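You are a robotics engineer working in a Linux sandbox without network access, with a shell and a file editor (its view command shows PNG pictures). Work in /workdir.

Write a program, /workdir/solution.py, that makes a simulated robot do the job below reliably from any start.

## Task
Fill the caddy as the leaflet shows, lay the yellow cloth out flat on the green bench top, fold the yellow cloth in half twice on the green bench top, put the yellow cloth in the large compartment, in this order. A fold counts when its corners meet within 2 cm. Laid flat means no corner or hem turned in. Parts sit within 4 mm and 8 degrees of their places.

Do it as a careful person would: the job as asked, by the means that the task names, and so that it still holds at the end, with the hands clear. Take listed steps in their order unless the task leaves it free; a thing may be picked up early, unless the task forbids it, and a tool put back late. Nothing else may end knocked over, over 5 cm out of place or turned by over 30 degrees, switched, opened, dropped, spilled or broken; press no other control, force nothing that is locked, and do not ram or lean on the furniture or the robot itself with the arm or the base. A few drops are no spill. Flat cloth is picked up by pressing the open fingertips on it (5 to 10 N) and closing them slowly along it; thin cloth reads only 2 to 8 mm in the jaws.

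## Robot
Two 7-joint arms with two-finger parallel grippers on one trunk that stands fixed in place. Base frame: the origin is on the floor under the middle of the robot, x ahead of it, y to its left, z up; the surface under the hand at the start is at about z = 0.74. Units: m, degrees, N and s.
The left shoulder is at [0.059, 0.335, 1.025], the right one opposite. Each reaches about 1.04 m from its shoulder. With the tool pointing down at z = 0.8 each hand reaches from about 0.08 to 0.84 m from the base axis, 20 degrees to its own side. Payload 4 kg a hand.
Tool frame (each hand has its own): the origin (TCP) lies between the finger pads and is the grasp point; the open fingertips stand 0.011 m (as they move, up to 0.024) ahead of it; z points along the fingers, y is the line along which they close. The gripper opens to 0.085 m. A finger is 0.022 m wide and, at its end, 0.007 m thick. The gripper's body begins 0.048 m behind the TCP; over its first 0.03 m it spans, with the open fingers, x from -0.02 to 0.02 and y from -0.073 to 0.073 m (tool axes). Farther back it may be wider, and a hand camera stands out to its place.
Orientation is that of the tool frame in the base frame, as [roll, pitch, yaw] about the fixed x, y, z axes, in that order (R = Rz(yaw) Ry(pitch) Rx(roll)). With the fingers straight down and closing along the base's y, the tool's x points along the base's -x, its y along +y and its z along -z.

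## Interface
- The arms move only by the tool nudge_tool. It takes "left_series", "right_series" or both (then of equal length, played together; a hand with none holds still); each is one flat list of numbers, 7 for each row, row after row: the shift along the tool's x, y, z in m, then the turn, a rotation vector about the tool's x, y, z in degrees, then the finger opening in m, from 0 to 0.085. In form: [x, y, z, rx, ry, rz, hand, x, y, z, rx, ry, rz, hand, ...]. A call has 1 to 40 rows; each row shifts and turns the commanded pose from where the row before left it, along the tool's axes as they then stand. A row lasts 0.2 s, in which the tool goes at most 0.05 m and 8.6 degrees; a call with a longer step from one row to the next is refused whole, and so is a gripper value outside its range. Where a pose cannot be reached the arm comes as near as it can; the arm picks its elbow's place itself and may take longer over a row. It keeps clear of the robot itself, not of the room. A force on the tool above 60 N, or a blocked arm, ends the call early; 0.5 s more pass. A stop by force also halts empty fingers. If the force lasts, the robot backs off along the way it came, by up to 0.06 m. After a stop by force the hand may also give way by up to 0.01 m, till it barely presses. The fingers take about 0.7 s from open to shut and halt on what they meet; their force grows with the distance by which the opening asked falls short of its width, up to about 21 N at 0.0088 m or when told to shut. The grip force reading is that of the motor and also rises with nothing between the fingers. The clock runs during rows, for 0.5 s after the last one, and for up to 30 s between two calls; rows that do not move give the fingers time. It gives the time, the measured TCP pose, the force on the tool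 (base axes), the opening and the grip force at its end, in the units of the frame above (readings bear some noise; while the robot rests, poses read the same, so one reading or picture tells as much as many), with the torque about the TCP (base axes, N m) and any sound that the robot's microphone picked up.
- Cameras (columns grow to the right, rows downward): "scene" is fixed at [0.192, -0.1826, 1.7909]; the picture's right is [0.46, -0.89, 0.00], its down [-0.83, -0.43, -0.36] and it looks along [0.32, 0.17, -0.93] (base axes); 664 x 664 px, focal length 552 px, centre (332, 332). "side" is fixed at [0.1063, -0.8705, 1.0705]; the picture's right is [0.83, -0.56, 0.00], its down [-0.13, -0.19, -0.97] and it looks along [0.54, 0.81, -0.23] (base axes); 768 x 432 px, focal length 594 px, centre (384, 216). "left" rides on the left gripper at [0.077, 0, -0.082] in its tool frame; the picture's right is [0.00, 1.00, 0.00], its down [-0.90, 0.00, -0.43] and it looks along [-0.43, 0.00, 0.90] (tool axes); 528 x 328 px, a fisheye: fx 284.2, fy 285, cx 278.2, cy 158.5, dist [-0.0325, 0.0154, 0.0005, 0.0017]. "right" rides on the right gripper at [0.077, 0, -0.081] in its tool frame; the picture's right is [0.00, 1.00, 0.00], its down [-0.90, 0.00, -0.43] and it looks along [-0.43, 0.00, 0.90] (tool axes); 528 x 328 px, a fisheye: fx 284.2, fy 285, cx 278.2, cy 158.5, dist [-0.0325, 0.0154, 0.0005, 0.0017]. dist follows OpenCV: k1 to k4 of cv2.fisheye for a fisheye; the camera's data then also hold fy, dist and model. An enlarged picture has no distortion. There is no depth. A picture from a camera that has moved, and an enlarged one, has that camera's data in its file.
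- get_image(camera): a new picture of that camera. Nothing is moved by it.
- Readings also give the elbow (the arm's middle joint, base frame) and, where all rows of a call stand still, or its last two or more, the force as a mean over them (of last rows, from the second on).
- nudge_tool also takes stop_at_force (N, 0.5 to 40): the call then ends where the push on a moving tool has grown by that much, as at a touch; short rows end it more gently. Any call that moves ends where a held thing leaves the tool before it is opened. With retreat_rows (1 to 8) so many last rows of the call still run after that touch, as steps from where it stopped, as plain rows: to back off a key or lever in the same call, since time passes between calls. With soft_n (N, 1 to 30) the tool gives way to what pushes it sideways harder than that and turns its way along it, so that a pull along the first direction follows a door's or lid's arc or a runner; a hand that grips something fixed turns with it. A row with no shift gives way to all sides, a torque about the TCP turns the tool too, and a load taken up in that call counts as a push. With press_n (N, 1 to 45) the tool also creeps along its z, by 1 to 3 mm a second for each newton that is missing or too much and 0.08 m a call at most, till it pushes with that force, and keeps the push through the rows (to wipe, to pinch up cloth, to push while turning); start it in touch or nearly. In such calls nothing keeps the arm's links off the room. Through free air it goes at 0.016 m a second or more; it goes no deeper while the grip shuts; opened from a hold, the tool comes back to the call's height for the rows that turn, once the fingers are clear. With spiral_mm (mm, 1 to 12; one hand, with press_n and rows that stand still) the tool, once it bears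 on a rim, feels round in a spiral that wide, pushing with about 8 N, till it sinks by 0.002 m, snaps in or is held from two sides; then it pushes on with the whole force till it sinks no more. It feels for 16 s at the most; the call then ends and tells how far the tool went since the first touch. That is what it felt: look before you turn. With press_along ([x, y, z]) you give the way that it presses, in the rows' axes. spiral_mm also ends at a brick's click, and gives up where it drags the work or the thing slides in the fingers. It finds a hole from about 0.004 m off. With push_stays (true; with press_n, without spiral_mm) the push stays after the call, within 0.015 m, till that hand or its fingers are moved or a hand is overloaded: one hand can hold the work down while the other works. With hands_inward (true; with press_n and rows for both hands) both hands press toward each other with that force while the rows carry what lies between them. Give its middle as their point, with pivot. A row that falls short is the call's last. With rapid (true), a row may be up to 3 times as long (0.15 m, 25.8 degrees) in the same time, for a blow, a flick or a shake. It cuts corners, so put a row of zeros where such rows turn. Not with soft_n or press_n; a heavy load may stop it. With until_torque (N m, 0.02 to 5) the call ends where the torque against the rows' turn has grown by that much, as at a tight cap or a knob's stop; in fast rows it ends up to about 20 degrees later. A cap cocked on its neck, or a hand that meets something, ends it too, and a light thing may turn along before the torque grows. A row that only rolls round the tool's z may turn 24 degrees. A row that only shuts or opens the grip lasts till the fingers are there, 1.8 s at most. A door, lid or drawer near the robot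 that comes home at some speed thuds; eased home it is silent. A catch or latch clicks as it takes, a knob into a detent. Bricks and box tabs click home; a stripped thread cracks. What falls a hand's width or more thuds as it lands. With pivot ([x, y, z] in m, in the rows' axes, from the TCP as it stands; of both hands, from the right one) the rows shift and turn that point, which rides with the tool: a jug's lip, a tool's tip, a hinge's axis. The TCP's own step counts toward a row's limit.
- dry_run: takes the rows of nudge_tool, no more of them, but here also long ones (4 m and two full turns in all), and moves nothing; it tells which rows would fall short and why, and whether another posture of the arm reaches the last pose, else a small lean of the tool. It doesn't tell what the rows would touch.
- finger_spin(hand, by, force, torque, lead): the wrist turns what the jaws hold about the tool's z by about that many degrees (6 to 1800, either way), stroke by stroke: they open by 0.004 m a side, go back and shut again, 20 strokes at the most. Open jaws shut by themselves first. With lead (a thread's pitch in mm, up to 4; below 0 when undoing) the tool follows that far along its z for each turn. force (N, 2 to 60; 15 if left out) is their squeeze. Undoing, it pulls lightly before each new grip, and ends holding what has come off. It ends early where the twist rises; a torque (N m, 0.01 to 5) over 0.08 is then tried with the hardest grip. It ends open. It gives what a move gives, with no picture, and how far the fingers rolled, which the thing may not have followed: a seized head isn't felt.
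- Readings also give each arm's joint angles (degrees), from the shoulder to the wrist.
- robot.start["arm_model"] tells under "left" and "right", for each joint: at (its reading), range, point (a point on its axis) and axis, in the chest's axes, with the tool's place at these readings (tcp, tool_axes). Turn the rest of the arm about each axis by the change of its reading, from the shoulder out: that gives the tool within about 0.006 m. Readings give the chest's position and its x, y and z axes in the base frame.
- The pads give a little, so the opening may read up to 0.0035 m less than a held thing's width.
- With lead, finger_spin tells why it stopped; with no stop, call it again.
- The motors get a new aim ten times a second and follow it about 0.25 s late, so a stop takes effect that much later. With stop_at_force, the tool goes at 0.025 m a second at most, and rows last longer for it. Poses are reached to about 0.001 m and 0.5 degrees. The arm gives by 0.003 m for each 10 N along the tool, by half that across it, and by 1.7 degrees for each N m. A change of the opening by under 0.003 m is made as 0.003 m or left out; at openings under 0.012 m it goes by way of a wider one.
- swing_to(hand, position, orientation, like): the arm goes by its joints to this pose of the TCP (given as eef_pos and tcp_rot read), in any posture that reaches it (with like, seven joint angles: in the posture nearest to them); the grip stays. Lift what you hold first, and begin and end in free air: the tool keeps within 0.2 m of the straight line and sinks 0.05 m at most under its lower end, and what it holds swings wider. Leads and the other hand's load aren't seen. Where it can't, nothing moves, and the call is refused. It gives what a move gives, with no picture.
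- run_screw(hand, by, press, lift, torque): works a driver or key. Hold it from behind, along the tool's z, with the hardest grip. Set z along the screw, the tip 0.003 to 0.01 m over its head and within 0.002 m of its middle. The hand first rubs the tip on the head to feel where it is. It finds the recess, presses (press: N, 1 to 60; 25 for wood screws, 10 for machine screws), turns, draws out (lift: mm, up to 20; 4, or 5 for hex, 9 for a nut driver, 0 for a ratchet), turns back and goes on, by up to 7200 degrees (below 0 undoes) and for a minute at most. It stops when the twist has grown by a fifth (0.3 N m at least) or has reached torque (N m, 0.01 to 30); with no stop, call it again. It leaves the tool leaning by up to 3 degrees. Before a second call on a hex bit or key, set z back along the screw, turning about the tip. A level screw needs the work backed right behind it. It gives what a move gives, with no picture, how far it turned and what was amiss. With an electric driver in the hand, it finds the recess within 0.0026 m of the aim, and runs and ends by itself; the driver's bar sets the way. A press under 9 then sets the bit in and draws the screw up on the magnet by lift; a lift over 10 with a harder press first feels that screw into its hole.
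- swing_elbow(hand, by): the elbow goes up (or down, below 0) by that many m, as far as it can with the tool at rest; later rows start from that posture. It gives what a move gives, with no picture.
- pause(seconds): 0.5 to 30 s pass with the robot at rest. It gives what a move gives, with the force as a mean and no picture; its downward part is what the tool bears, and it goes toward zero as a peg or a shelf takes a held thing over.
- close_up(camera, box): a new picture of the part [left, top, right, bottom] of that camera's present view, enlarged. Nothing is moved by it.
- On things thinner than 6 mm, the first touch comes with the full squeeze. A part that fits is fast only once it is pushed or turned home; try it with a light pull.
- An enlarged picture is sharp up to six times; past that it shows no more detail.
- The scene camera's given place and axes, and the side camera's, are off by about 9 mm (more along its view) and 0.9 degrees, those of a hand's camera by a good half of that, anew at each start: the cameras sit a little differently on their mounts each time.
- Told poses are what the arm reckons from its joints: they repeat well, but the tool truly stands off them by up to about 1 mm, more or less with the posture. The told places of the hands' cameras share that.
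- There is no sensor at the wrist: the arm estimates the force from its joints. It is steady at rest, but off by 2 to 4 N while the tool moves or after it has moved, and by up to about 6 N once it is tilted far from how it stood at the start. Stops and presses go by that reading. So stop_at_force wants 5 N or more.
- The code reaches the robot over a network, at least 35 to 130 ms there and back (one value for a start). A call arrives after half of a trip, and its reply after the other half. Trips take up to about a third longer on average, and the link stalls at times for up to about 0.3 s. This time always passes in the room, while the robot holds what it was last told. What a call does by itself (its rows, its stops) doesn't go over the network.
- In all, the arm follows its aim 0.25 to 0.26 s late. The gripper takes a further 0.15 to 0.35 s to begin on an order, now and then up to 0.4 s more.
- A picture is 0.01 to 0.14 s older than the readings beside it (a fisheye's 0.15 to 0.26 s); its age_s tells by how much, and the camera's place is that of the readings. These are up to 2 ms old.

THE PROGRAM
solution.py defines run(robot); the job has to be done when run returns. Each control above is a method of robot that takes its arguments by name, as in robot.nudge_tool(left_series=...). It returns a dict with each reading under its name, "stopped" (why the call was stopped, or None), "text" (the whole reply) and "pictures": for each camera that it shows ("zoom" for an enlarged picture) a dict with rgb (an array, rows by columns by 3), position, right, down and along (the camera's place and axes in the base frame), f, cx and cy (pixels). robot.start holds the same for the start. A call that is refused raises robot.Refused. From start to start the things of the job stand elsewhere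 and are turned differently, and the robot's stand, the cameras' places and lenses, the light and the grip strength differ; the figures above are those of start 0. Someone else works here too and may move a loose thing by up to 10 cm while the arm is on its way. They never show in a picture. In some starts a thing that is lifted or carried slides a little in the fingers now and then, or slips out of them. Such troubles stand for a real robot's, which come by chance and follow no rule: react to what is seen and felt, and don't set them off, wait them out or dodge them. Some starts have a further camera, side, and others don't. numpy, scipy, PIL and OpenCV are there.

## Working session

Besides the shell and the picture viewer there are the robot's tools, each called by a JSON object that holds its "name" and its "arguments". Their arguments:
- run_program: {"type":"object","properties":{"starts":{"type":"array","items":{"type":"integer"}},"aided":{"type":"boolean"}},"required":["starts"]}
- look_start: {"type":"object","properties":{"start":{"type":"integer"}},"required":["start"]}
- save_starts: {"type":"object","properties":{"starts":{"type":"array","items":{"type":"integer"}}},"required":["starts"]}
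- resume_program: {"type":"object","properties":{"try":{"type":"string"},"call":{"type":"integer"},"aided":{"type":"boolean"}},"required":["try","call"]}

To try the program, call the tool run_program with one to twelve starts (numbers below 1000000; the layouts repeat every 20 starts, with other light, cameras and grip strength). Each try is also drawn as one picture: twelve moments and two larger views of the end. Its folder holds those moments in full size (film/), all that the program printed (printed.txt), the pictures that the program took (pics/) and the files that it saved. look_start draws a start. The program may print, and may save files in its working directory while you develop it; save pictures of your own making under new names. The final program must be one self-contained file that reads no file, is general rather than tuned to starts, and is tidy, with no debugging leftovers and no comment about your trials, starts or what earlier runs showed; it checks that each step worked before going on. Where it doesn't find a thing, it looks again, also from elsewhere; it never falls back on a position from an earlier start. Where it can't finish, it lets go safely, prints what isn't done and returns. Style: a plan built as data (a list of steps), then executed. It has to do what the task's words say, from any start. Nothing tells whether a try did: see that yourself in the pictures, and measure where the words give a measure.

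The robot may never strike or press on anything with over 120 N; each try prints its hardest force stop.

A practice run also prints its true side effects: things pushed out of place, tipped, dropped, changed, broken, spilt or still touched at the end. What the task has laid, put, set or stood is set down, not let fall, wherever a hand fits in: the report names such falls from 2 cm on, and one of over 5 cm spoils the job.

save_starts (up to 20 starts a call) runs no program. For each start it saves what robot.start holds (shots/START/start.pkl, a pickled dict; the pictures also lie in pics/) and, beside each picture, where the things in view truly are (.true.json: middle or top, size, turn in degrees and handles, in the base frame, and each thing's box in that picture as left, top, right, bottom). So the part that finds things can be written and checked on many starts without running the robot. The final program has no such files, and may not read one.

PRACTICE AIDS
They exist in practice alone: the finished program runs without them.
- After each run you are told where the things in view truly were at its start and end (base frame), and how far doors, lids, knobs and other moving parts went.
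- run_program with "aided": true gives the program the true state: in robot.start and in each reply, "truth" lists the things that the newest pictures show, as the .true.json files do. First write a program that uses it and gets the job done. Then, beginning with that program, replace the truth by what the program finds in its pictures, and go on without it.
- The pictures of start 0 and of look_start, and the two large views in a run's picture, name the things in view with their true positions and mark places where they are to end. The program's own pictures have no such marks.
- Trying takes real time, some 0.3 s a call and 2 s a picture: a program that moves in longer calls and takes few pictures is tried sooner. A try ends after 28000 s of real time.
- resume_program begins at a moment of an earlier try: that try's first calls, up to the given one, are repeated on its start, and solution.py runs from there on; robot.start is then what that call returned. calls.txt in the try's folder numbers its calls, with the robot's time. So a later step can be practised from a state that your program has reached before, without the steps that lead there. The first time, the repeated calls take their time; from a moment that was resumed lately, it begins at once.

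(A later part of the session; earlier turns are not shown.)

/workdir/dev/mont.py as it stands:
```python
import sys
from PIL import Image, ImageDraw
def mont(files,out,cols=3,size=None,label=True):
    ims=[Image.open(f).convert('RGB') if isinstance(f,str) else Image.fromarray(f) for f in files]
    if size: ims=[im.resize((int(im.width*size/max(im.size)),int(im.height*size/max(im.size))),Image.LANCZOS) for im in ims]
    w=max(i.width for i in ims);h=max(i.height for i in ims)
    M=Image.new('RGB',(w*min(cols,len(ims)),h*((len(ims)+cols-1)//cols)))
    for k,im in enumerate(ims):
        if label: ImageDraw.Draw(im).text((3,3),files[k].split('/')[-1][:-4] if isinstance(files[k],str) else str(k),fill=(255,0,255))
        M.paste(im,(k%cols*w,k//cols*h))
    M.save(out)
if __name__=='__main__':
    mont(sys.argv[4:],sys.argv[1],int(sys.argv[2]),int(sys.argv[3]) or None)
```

```bash
cd /workdir/dev && python3 summ.py '135*' 40 | sed 's/<REC[^>]*>//g' | cut -c1-900
```

```text
== 135_start136 1402s <MISHAP dauber it is not where it was>   
  LAY@176/351s [0: 0.22] toss w2.6 [1: 0.37] toss w3.3 [2: 0.41] pair w2.3/0.0 <MISHAP the fingers did not get hold of i> [3: 0.41] pair w2.0/2.3 [4: 0.97 lack20 min256/392 h17] wipe [5: 0.98 lack11 min270/396 h14] wipe [6: 0.99 lack6 min277/406 h14] 
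  F1@253/582s trail-1.0 w2.3/2.3 [7: 303x152 gaps[13, 18] h17] 
  F2@272/642s trail2 r6.3 w3.6 [8: 154x150 max25 [10, 21, 24, 2, 25, 11] h25] <SPOILT it does not lie as it should> 
  LAY@294/709s [9: 0.25] toss w2.3 [10: 0.44] pair w2.6/2.6 [11: 0.49] pair w1.7/1.7 [12: 0.45] toss w2.3 [13: 0.43] pair w2.6/2.0 [14: 0.68] pair w2.0/1.7 [15: 0.96 lack37 min233/344 h15] wipe [16: 0.97 lack32 min236/347 h12] pair w2.0/2.3 [17: 0.97 lack22 min244/360 h30] wipe [18: 0.97 lack18 min263/388 h21] wipe [19: 0.98 lack12 min280/392 h21] pair w2.0/2.0 [20: 0.98 lack10 min279/402 h15] 
  F1@458/1220s trail-1.0 w2.3/2.3 [21: 301x150 gaps[4, 5] h11] 
  F2@478/1288s trail2 r7.6 w5.9 [22: 152x151 max17 [15, 14, 9, 14, 17, 17] h26] <SPOILT it does not lie as it should> 
  LAY@501/1361s [23: 0.24] toss w3.6 
   !    if LAST['clock']>CAP: raise RuntimeError('time cap') 
   !RuntimeError: time cap
== 135_start137 679s <MISHAP cream brush it is not where it wa>   
  LAY@162/304s [0: 0.23] toss w2.0 [1: 0.41] pair w2.0/1.6 [2: 0.9] wipe [3: 0.93 lack72 min205/271 h18] pair w1.6/2.0 [4: 1.0 lack22 min275/390 h17] wipe [5: 1.0 lack5 min287/408 h10] 
  F1@229/501s trail-1.0 w2.4/2.4 [6: 301x152 gaps[3, 11] h12] 
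  F2@248/559s trail2 r3.6 w3.6 [7: 153x151 max7 [5, 2, 6, 7, 3, 7] h18] 
  STOW@270/625s w3.2 [8: 158x157 max8 [6, 2, 6, 8, 4, 8] h30] <DONE>
== 135_start138 1405s 
  LAY@144/268s [0: 0.15] toss w2.1 [1: 0.44] toss w2.1 [2: 0.29] toss w0.0 <MISHAP the fingers did not get hold of i> [3: 0.29] toss w2.5 [4: 0.51] pair w2.1/2.5 [5: 0.99 lack25 min255/365 h16] wipe [6: 0.99 lack11 min274/391 h20] wipe [7: 0.99 lack11 min276/393 h19] 
  F1@230/516s trail-1.0 w2.5/2.5 [8: 301x152 gaps[8, 28] h26] 
  F2@249/572s trail2 r4.4 w3.6 [9: 167x157 max47 [18, 33, 15, 45, 47, 34] h18] <SPOILT it does not lie as it should> 
  LAY@271/646s [10: 0.29] toss w3.6 [11: 0.25] toss w2.5 [12: 0.49] pair w2.1/2.9 [13: 0.55] pair w2.5/2.1 [14: 0.31] toss w2.9 [15: 0.36] toss w2.1 [16: 0.64] pair w2.5/2.1 [17: 0.97 lack29 min230/360 h18] wipe [18: 0.99 lack15 min266/381 h26] wipe [19: 0.99 lack18 min267/385 h25] pair w2.1/2.9 [20: 0.99 lack23 min261/354 h13] wipe [21: 1.0 lack21 min262/366 h14] pair w2.5/2.1 [22: 0.97 lack26 min260/359 h20] wipe [23: 0.98 lack15 min273/389 h25] pair w2.1/2.1 [24: 0.99 lack23 min262/353 h13] wipe [25: 1.0 lack21 min262/365 h13] pair w2.5/2.1 [26: 0.98 lack24 min262/363 h20] wipe [27: 0.99 lack16 min272/388 h26] wipe [28: 1.0 lack11 min278/394 h24] 
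  F1@517/1397s trail-1.0 
   !    if LAST['clock']>CAP: raise RuntimeError('time cap') 
   !RuntimeError: time cap
== 135_start139 1404s <MISHAP dauber it is not where it was>   
  LAY@154/304s [0: 0.16] toss w2.4 [1: 0.53] pair w1.9/2.7 [2: 0.54] pair-hem w1.1/4.3 <! 197 nudge_tool stopped in row 13 (righ> <MISHAP it slipped out of the fingers> [3: 0.25] toss w0.0 <MISHAP the fingers did not get hold of i> [4: 0.26] toss w1.9 [5: 0.48] toss w0.0 <MISHAP the fingers did not get hold of i> [6: 0.49] toss w2.7 [7: 0.5] pair w1.6/1.9 [8: 0.95 lack28 min255/364 h23] wipe [9: 0.98 lack10 min281/395 h19] wipe [10: 0.99 lack7 min283/393 h16] 
  F1@290/705s trail-1.0 w2.4/2.4 [11: 301x151 gaps[10, 25] h22] 
  F2@309/763s trail2 r4.1 w5.7 [12: 166x152 max37 [27, 16, 37, 13, 37, 25] h20] <SPOILT it does not lie as it should> 
  LAY@331/827s [13: 0.28] toss w1.6 [14: 0.29] toss w1.9 [15: 0.48] pair w1.9/1.9 [16: 0.63] pair w1.6/1.9 [17: 0.98 lack18 min279/386 h16] pair w1.9/1.9 [18: 0.97 lack21 min257/373 h19] wipe [19: 1.0 lack4 min283/400 h17] 
  F1@424/1114s trail-1.0 w2.4/2.4 [20: 301x150 gaps[10, 12] h13] 
  F2@442/1168s trail2 r5.1 w4.1 [21: 159x158 max35 [35, 16, 15, 18, 31, 18] h17] <SPOILT it does not lie as it should> 
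  LAY@465/1238s [22: 0.27] toss w2.4 [23: 0.51] pair w1.9/2.4 [24: 0.98 lack19 min261/384 h17] wipe [25: 0.99 lack8 min279/396 h15] 
  F1@508/1374s trail-1.0 
   !    if LAST['clock']>CAP: raise RuntimeError('time cap') 
   !RuntimeError: time cap
== 135_start140 972s 
  LAY@161/288s [0: 0.19] toss w3.2 [1: 0.27] toss w2.4 [2: 0.39] toss w2.4 [3: 0.36] toss w2.7 [4: 0.37] pair w3.2/0.0 <MISHAP the fingers did not get hold of i> [5: 0.37] pair w3.2/11.2 [6: 0.57] pair same w2.0/2.4 [7: 0.89] wipe <! 272 nudge_tool stopped in row 2 (left > [8: 0.93 lack41 min220/339 h17] wipe [9: 0.92 lack46 min221/346 h17] pair w2.4/1.6 [10: 0.98 lack19 min271/374 h19] wipe <! 305 nudge_tool stopped in row 2 (left > [11: 0.69] pair same w1.6/2.0 [12: 0.98 lack15 min275/389 h13] wipe <! 331 nudge_tool stopped in row 2 (left > [13: 0.99 lack9 min281/396 h13] 
  F1@335/809s trail-1.0 w2.4/2.4 [14: 301x150 gaps[7, 18] h19] 
  F2@353/860s trail2 r6.4 w3.6 [15: 155x154 max22 [5, 22, 16, 12, 21, 12] h21] 
  STOW@374/920s w3.6 [16: 162x157 max19 [3, 19, 18, 11, 19, 10] h27] <DONE>
== 135_start141 1402s <! 33 nudge_tool stopped in row 28 (right> <LOST 0.0> <MISHAP divider it slipped out of the fin>        <MISHAP did not go home> <MISHAP did not go home> <MISHAP red tin it is not where it was>   
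  LAY@275/554s [0: 0.17] toss w1.5 [1: 0.47] pair w2.0/2.7 [2: 0.96 lack53 min235/315 h17] pair w1.5/2.5 [3: 0.95 lack47 min234/293 h15] wipe [4: 0.92 lack42 min223/321 h18] wipe [5: 0.93 lack42 min225/321 h18] wipe [6: 0.93 lack42 min225/321 h18] pair w1.5/2.0 [7: 0.99 lack8 min282/405 h17] 
  F1@375/842s trail-1.0 w2.0/2.5 [8: 303x151 gaps[4, 5] h10] 
  F2@395/901s trail2 r7.5 w2.7 <MISHAP fold the cloth in half again the > [9: 240x158 max239 [13, 222, 6, 239, 234, 226] h31] <SPOILT it does not lie as it should> 
  LAY@414/967s [10: 0.4] pair w2.5/2.5 [11: 0.45] pair w1.5/0.0 <MISHAP the fingers did not get hold of i> [12: 0.47] pair w2.0/2.5 [13: 0.52] pair w2.0/2.0 [14: 0.99 lack11 min272/385 h14] 
  F1@485/1186s trail-1.0 w2.5/2.5 [15: 300x149 gaps[7, 26] h16] 
  F2@506/1250s trail2 r8.0 w3.5 [16: 166x148 max30 [3, 26, 4, 28, 24, 30] h15] <SPOILT it does not lie as it should> 
  LAY@529/1307s [17: 0.28] toss w2.5 [18: 0.49] pair w1.5/1.5 
   !    if LAST['clock']>CAP: raise RuntimeError('time cap') 
   !RuntimeError: time cap
== 135_start142 1404s <! 110 nudge_tool stopped in row 26 (left> <LOST 0.0> <MISHAP dauber it slipped out of the fing>  
  LAY@185/352s [0: 0.21] toss w1.9 [1: 0.47] pair w2.5/0.0 <MISHAP the fingers did not get hold of i> [2: 0.46] toss w1.9 [3: 0.37] pair w1.9/2.8 [4: 0.91 lack39 min235/354 h24] wipe [5: 0.98 lack6 min284/409 h13] 
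  F1@261/577s trail-1.0 otherlane w2.8/2.5 [6: 301x152 gaps[4, 4] h12] 
  F2@281/636s trail2 r7.7 w8.4 [7: 168x150 max31 [21, 29, 15, 17, 31, 21] h35] <SPOILT it does not lie as it should> 
  LAY@304/712s [8: 0.26] toss w2.8 [9: 0.36] pair w2.8/2.5 [10: 0.47] pair-hem w10.5/0.0 <MISHAP the fingers did not get hold of i> [11: 0.45] pair w2.5/2.8 [12: 0.49] toss w1.9 [13: 0.37] pair w1.9/1.5 [14: 0.96 lack14 min271/388 h18] pair w1.9/1.9 [15: 0.97 lack18 min273/390 h12] wipe [16: 0.97 lack17 min277/393 h12] pair w1.9/2.5 [17: 0.99 lack17 min274/389 h12] wipe [18: 1.0 lack9 min278/401 h12] 
  F1@459/1196s trail-1.0 w2.5/2.5 [19: 302x151 gaps[11, 15] h18] 
  F2@478/1255s trail2 r4.3 w4.0 [20: 173x154 max49 [34, 16, 41, 14, 49, 27] h15] <SPOILT it does not lie as it should> 
  LAY@500/1321s [21: 0.29] toss w2.5 [22: 0.32] toss w1.9 
   !    if LAST['clock']>CAP: raise RuntimeError('time cap') 
   !RuntimeError: time cap
== 135_start143 1405s <MISHAP cream brush it is not where it wa>   
  LAY@158/293s [0: 0.21] toss w2.4 [1: 0.6] pair w2.4/2.8 [2: 0.77] pair w2.0/2.8 [3: 0.93 lack61 min178/256 h22] pair w2.8/1.6 [4: 0.96 lack43 min221/279 h16] wipe <! 239 nudge_tool stopped in row 4 (right> [5: 0.55] pair w1.6/5.6 [6: 0.49] toss w3.2 [7: 0.53] toss w2.4 [8: 0.37] toss w6.8 [9: 0.43] toss w1.6 [10: 0.6] pair w2.0/2.4 [11: 0.98 lack32 min250/320 h21] wipe <! 334 nudge_tool stopped in row 2 (left > [12: 1.0 lack24 min252/363 h14] pair w2.4/1.6 [13: 0.96 lack31 min251/342 h15] wipe <! 361 nudge_tool stopped in row 2 (left > [14: 0.97 lack21 min262/383 h25] wipe [15: 0.96 lack18 min263/388 h25] pair w2.0/2.4 [16: 0.98 lack20 min257/345 h16] wipe [17: 1.0 lack18 min263/368 h17] pair w2.0/2.4 [18: 0.99 lack24 min259/359 h16] wipe <! 421 nudge_tool stopped in row 2 (right> [19: 1.0 lack16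 min277/389 h27] wipe [20: 1.0 lack14 min274/388 h27] pair-hem w2.0/1.6 [21: 0.87] wipe [22
  F1@507/1374s trail-1.0 
   !    if LAST['clock']>CAP: raise RuntimeError('time cap') 
   !RuntimeError: time cap
== 135_start144 1410s 
  LAY@149/276s [0: 0.23] toss w2.8 [1: 0.43] toss w2.4 [2: 0.6] pair w2.4/2.4 [3: 0.8] pair w1.8/2.4 [4: 0.97 lack25 min249/326 h18] wipe [5: 0.97 lack25 min264/365 h25] wipe [6: 0.98 lack16 min269/373 h25] wipe <! 241 nudge_tool stopped in row 2 (right> [7: 1.0 lack7 min285/402 h22] 
  F1@246/600s trail-1.0 w2.4/2.1 [8: 299x149 gaps[11, 14] h25] 
  F2@264/651s trail2 r5.9 w3.5 [9: 160x151 max32 [17, 22, 32, 2, 32, 19] h29] <SPOILT it does not lie as it should> 
  LAY@287/729s [10: 0.26] toss w2.1 [11: 0.3] toss w1.8 [12: 0.49] pair w2.4/1.8 [13: 0.97 lack34 min244/332 h17] wipe <! 341 nudge_tool stopped in row 2 (right> [14: 0.93 lack19 min262/372 h26] wipe [15: 0.94 lack20 min263/387 h27] pair w2.1/1.8 [16: 0.99 lack13 min270/397 h15] wipe [17: 1.0 lack8 min276/406 h15] 
  F1@384/1029s trail-1.0 w2.4/2.4 [18: 307x148 gaps[10, 35] h21] 
  F2@403/1086s trail2 r3.2 w11.2 <MISHAP fold the cloth in half again the > [19: 247x165 max244 [34, 238, 9, 235, 244, 229] h31] <SPOILT it does not lie as it should> 
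  LAY@422/1145s [20: 0.4] pair w2.4/1.8 [21: 0.53] pair w2.4/1.8 [22: 0.6] pair w3.2/2.1 [23: 0.65] pair w2.1/2.4 [24: 0.97 lack27 min266/368 h19] wipe [25: 1.0 lack5 min283/402 h15] 
  F1@507/1399s trail-1.0 
   !    if LAST['clock']>CAP: raise RuntimeError('time cap') 
   !RuntimeError: time cap
== 135_start145 1404s 
  LAY@145/274s [0: 0.28] toss w2.4 [1: 0.38] toss w1.6 [2: 0.38] pair w1.9/1.9 [3: 0.99 lack13 min269/391 h19] wipe [4: 1.01 lack8 min282/407 h14] 
  F1@203/450s trail-1.0 w2.4/2.4 [5: 299x148 gaps[4, 17] h17] 
  F2@222/509s trail2 r4.5 w4.0 [6: 174x162 max41 [26, 19, 27, 36, 18, 41] h30] <SPOILT it does not lie as it should> 
  LAY@244/582s [7: 0.27] toss w0.0 <MISHAP the fingers did not get hold of i> [8: 0.27] toss w0.0 <MISHAP the fingers did not get hold of i> [9: 0.27] toss w2.4 [10: 0.26] toss w1.9 [11: 0.28] toss w1.9 [12: 0.41] pair w1.6/0.0 <MISHAP the fingers did not get hold of i> [13: 0.42] pair w2.9/6.7 [14: 0.49] pair w1.9/0.0 <MISHAP the fingers did not get hold of i> [15: 0.5] pair-hem w3.2/2.4 [16: 0.45] toss w3.2 [17: 0.37] pair w2.4/1.6 [18: 0.59] pair w1.9/1.6 [19: 0.97 lack30 min266/359 h17] wipe [20: 0.99 lack8 min276/395 h15] 
  F1@431/1136s trail-1.0 w2.4/2.4 [21: 304x164 gaps[18, 42] h19] <SPOILT it does not lie as it should> 
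  LAY@449/1189s [22: 0.54] pair w0.0/1.6 <MISHAP the fingers did not get hold of i> [23: 0.52] pair w1.9/2.9 [24: 0.47] toss w3.2 [25: 0.49] pair-hem w1.6/2.4 [26: 0.86] wipe 
   !    if LAST['clock']>CAP: raise RuntimeError('time cap') 
   !RuntimeError: time cap
== 135_start146 1404s 
  LAY@181/338s [0: 0.17] toss w0.0 <MISHAP the fingers did not get hold of i> [1: 0.19] toss w2.0 [2: 0.46] pair w1.7/2.6 [3: 0.93 lack47 min219/317 h20] wipe [4: 0.94 lack47 min217/321 h19] wipe [5: 0.95 lack49 min216/320 h16] pair w2.0/1.7 [6: 0.96 lack49 min221/301 h15] wipe [7: 0.96 lack44 min223/323 h15] pair w1.7/1.7 [8: 1.0 lack13 min278/397 h12] pair w2.0/2.0 [9: 0.99 lack16 min273/392 h15] wipe [10: 1.0 lack7 min282/398 h15] 
  F1@318/735s trail-1.0 w2.0/2.3 [11: 300x149 gaps[10, 17] h16] 
  F2@336/784s trail2 r4.0 w3.6 [12: 153x149 max20 [4, 8, 15, 20, 10, 19] h19] 
  STOW@357/848s w2.0 [13: 164x151 max24 [9, 5, 24, 19, 13, 22] h32] <SPOILT it does not lie as it should> 
  LAY@375/898s [14: 0.27] fetch w3.3 [15: 0.29] toss w2.0 [16: 0.38] pair w2.0/1.7 [17: 0.98 lack13 min274/400 h13] wipe [18: 0.99 lack9 min283/402 h12] 
  F1@432/1072s trail-1.0 w2.3/2.3 [19: 304x153 gaps[11, 14] h20] 
  F2@451/1125s trail2 r5.6 w3.6 [20: 153x149 max18 [12, 11, 13, 14, 18, 17] h32] <SPOILT it does not lie as it should> 
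  LAY@472/1200s [21: 0.24] toss w2.0 [22: 0.31] toss w2.0 [23: 0.43] pair w2.3/1.7 [24: 0.37] toss w2.6 [25: 0.46] toss 
   !    if LAST['clock']>CAP: raise RuntimeError('time cap') 
   !RuntimeError: time cap
== 135_start147 1021s <! 33 nudge_tool stopped in row 26 (right> <LOST 0.0> <MISHAP divider it slipped out of the fin>          <! 79 nudge_tool stopped in row 21 (left > <LOST 0.0> <MISHAP divider it slipped out of the fin>  <! 141 nudge_tool stopped in row 8 (right> <LOST 0.0> <MISHAP cream brush it slipped out of the>     <MISHAP black brush it is not where it wa>   
  LAY@291/584s [0: 0.18] toss w7.9 [1: 0.21] toss w2.4 [2: 0.33] toss w2.9 [3: 0.42] toss w1.5 [4: 0.56] pair w2.0/1.5 [5: 0.99 lack16 min274/385 h20] wipe [6: 1.0 lack8 min274/397 h17] 
  F1@372/831s trail-1.0 w2.4/2.0 [7: 301x149 gaps[5, 17] h24] 
  F2@390/880s trail2 r4.0 w3.5 [8: 158x157 max23 [17, 17, 15, 18, 20, 23] h17] 
  STOW@412/937s w0.0 <MISHAP put the cloth in the large compar> [9: 157x156 max23 [17, 18, 15, 18, 19, 23] h18] w2.9 [10: 164x163 max24 [22, 5, 11, 24, 21, 15] h25] <DONE>
```

```bash
cd /workdir/dev && python3 gal2.py 4 135_start136:7,8,21,22 135_start138:8,9 135_start139:11,12,20,21 135_start141:15,16 135_start142:6,7,19,20 && cp ../my/a.png ../my/b.png && python3 gal2.py 4 135_start144:8,9,18,19 135_start145:5,6 135_start146:11,12,19,20 135_start147:7,8 135_start140:14,15 135_start137:6,7
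```

```text
(no output)
```

View /workdir/my/b.png

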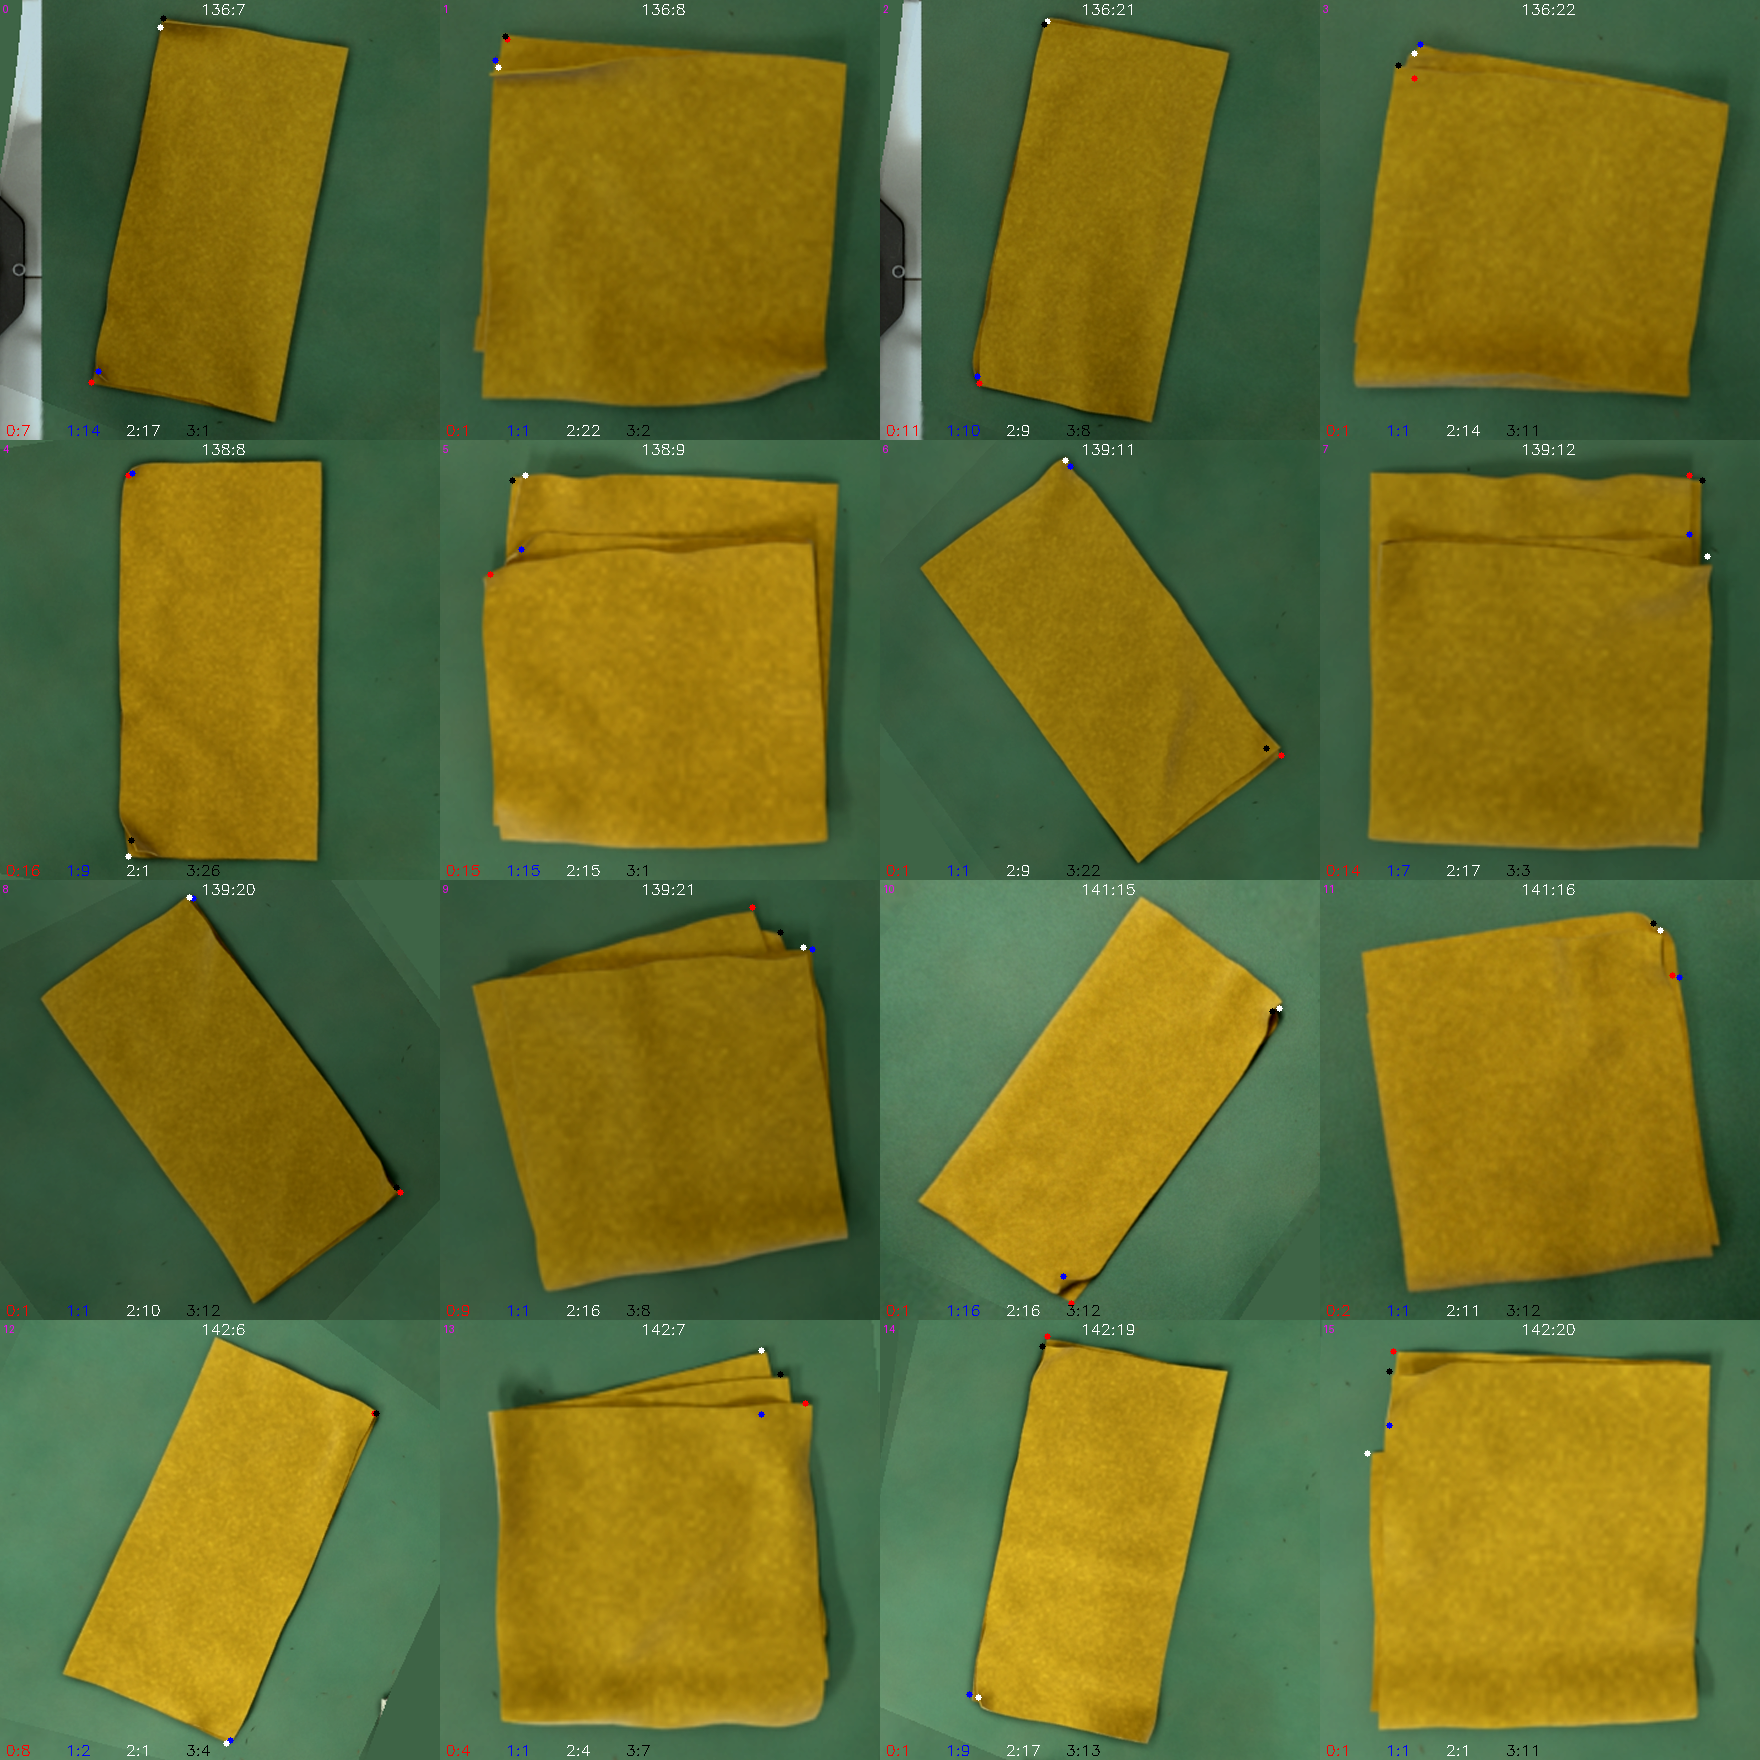

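View /workdir/my/a.png

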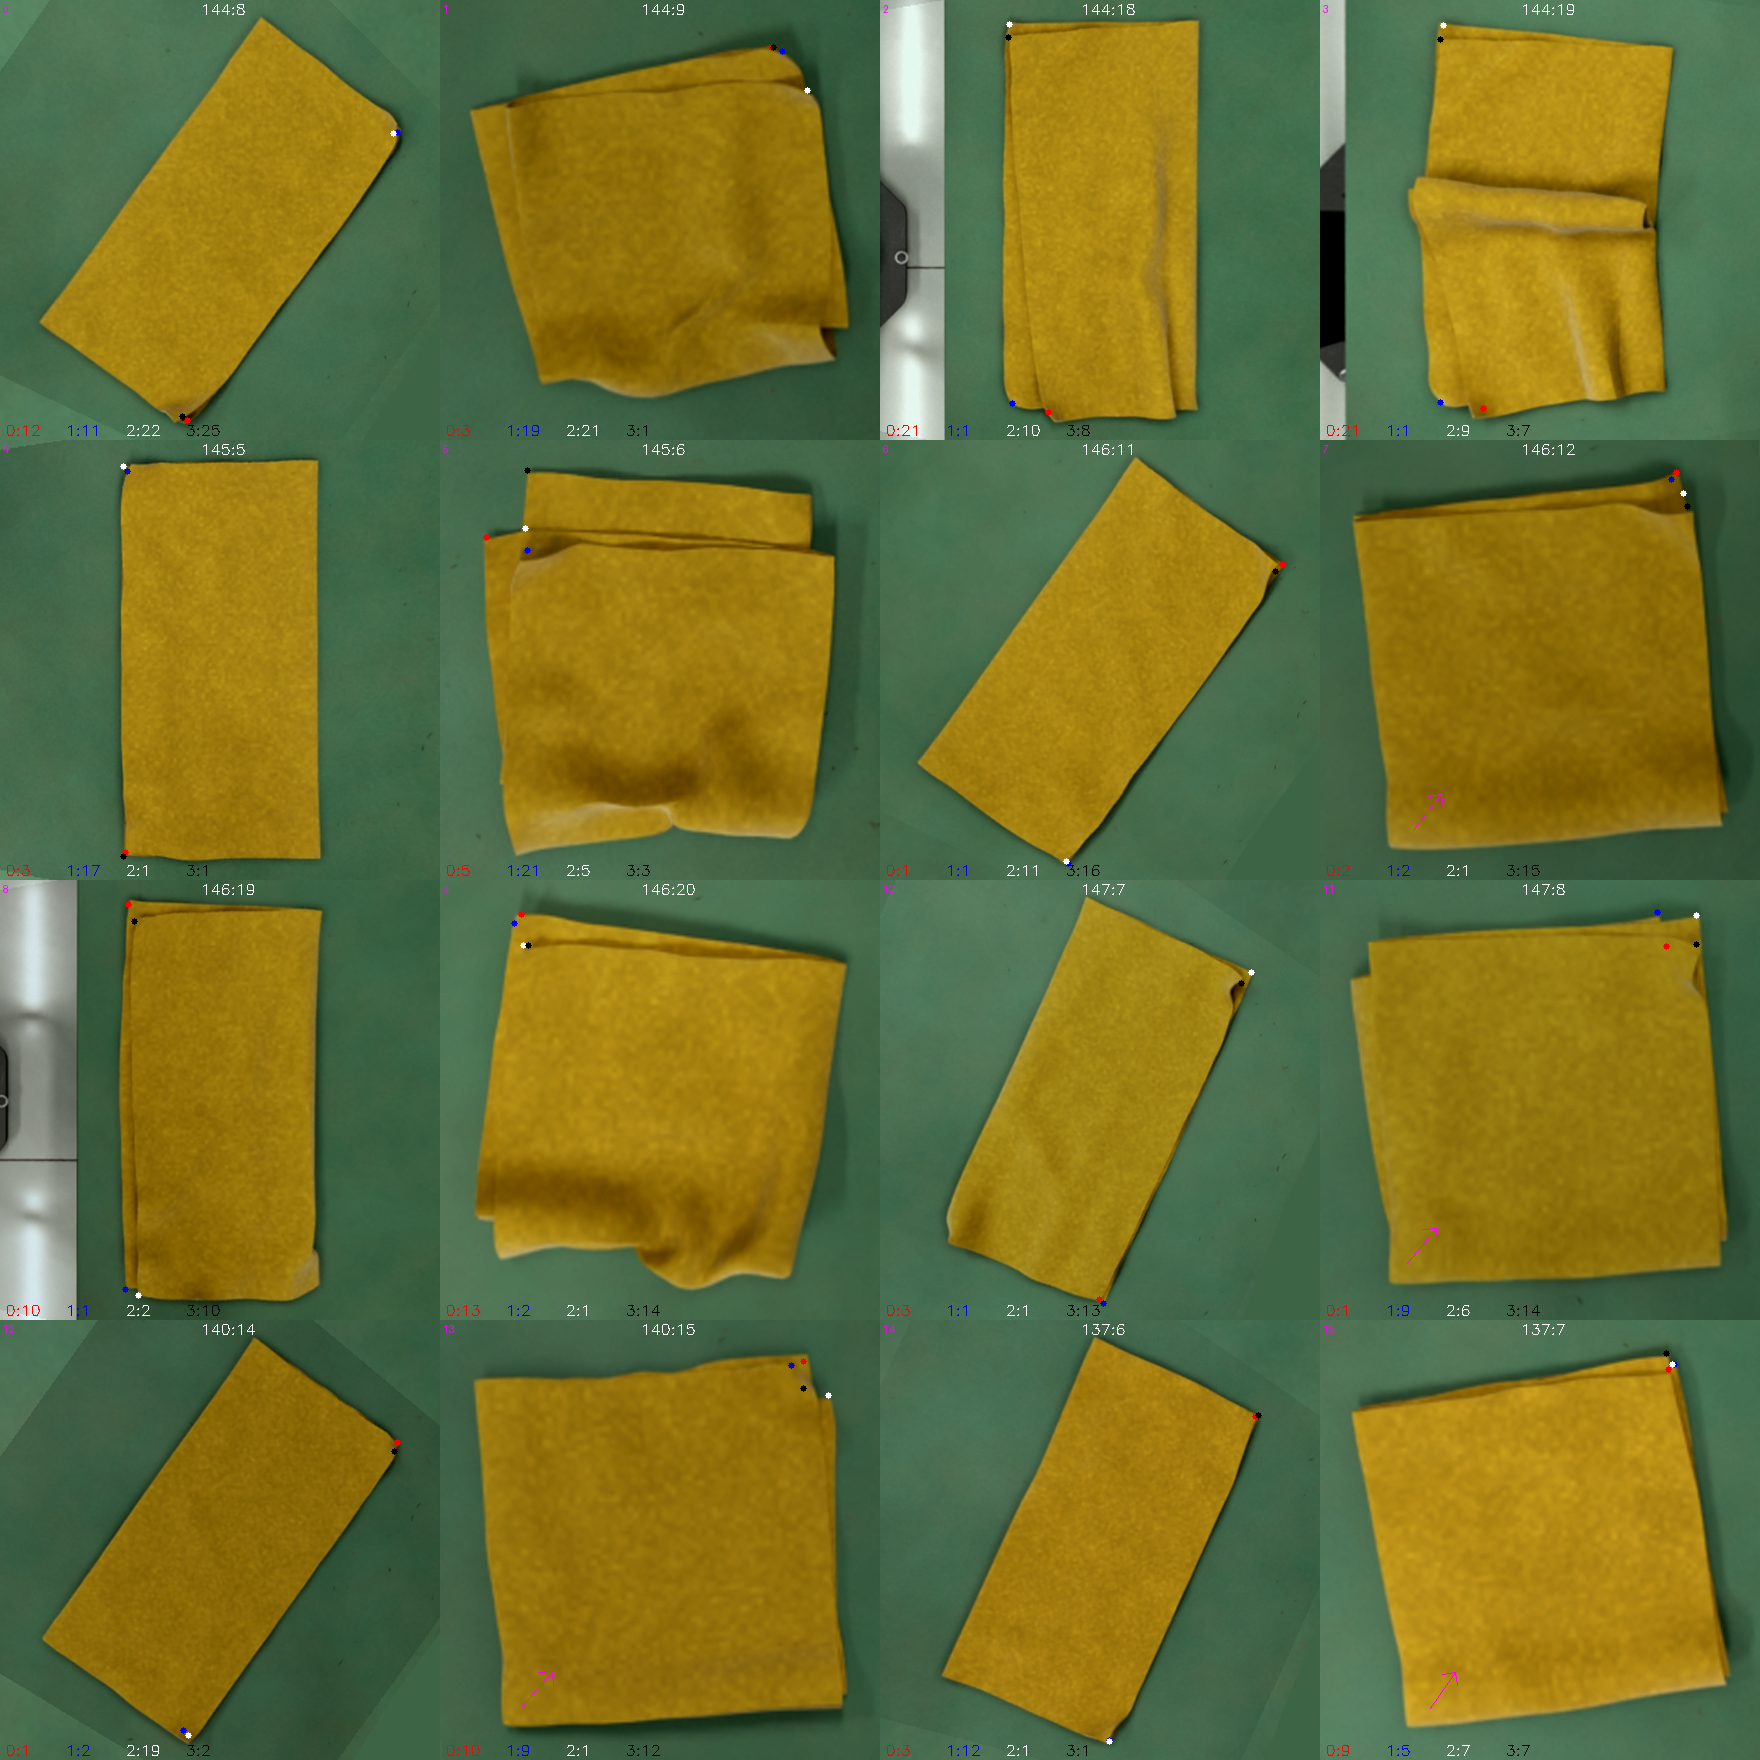

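```bash
cd /workdir; ls dev/*.py | tr '\n' ' '
```

```text
dev/cam.py dev/common.py dev/common2.py dev/corners.py dev/dbg.py dev/e1.py dev/e10.py dev/e11.py dev/e12.py dev/e13.py dev/e14.py dev/e15.py dev/e16.py dev/e17.py dev/e18.py dev/e19.py dev/e2.py dev/e20.py dev/e21.py dev/e22.py dev/e23.py dev/e24.py dev/e25.py dev/e26.py dev/e27.py dev/e28.py dev/e3.py dev/e30.py dev/e31.py dev/e32.py dev/e33.py dev/e34.py dev/e35.py dev/e36.py dev/e37.py dev/e38.py dev/e39.py dev/e4.py dev/e40.py dev/e41.py dev/e5.py dev/e6.py dev/e7.py dev/e8.py dev/e9.py dev/empty.py dev/fake.py dev/fb.py dev/fc.py dev/feat.py dev/folds.py dev/gal.py dev/gal2.py dev/hist.py dev/kin.py dev/learn.py dev/lib.py dev/mont.py dev/pick.py dev/regen.py dev/sheets.py dev/stats.py dev/stats2.py dev/stows.py dev/strip.py dev/sub.py dev/summ.py dev/t10.py dev/t11.py dev/t12.py dev/t13.py dev/t14.py dev/t2.py dev/t3.py dev/t4.py dev/t5.py dev/t6.py dev/t7.py dev/t8.py dev/t9.py dev/t_change.py dev/t_lie.py dev/t_lie2.py dev/t_pairs.py dev/t_plan.py dev/t_rough.py dev/t_survey.py dev/t_trust.py dev/util.py dev/x0.py 
```

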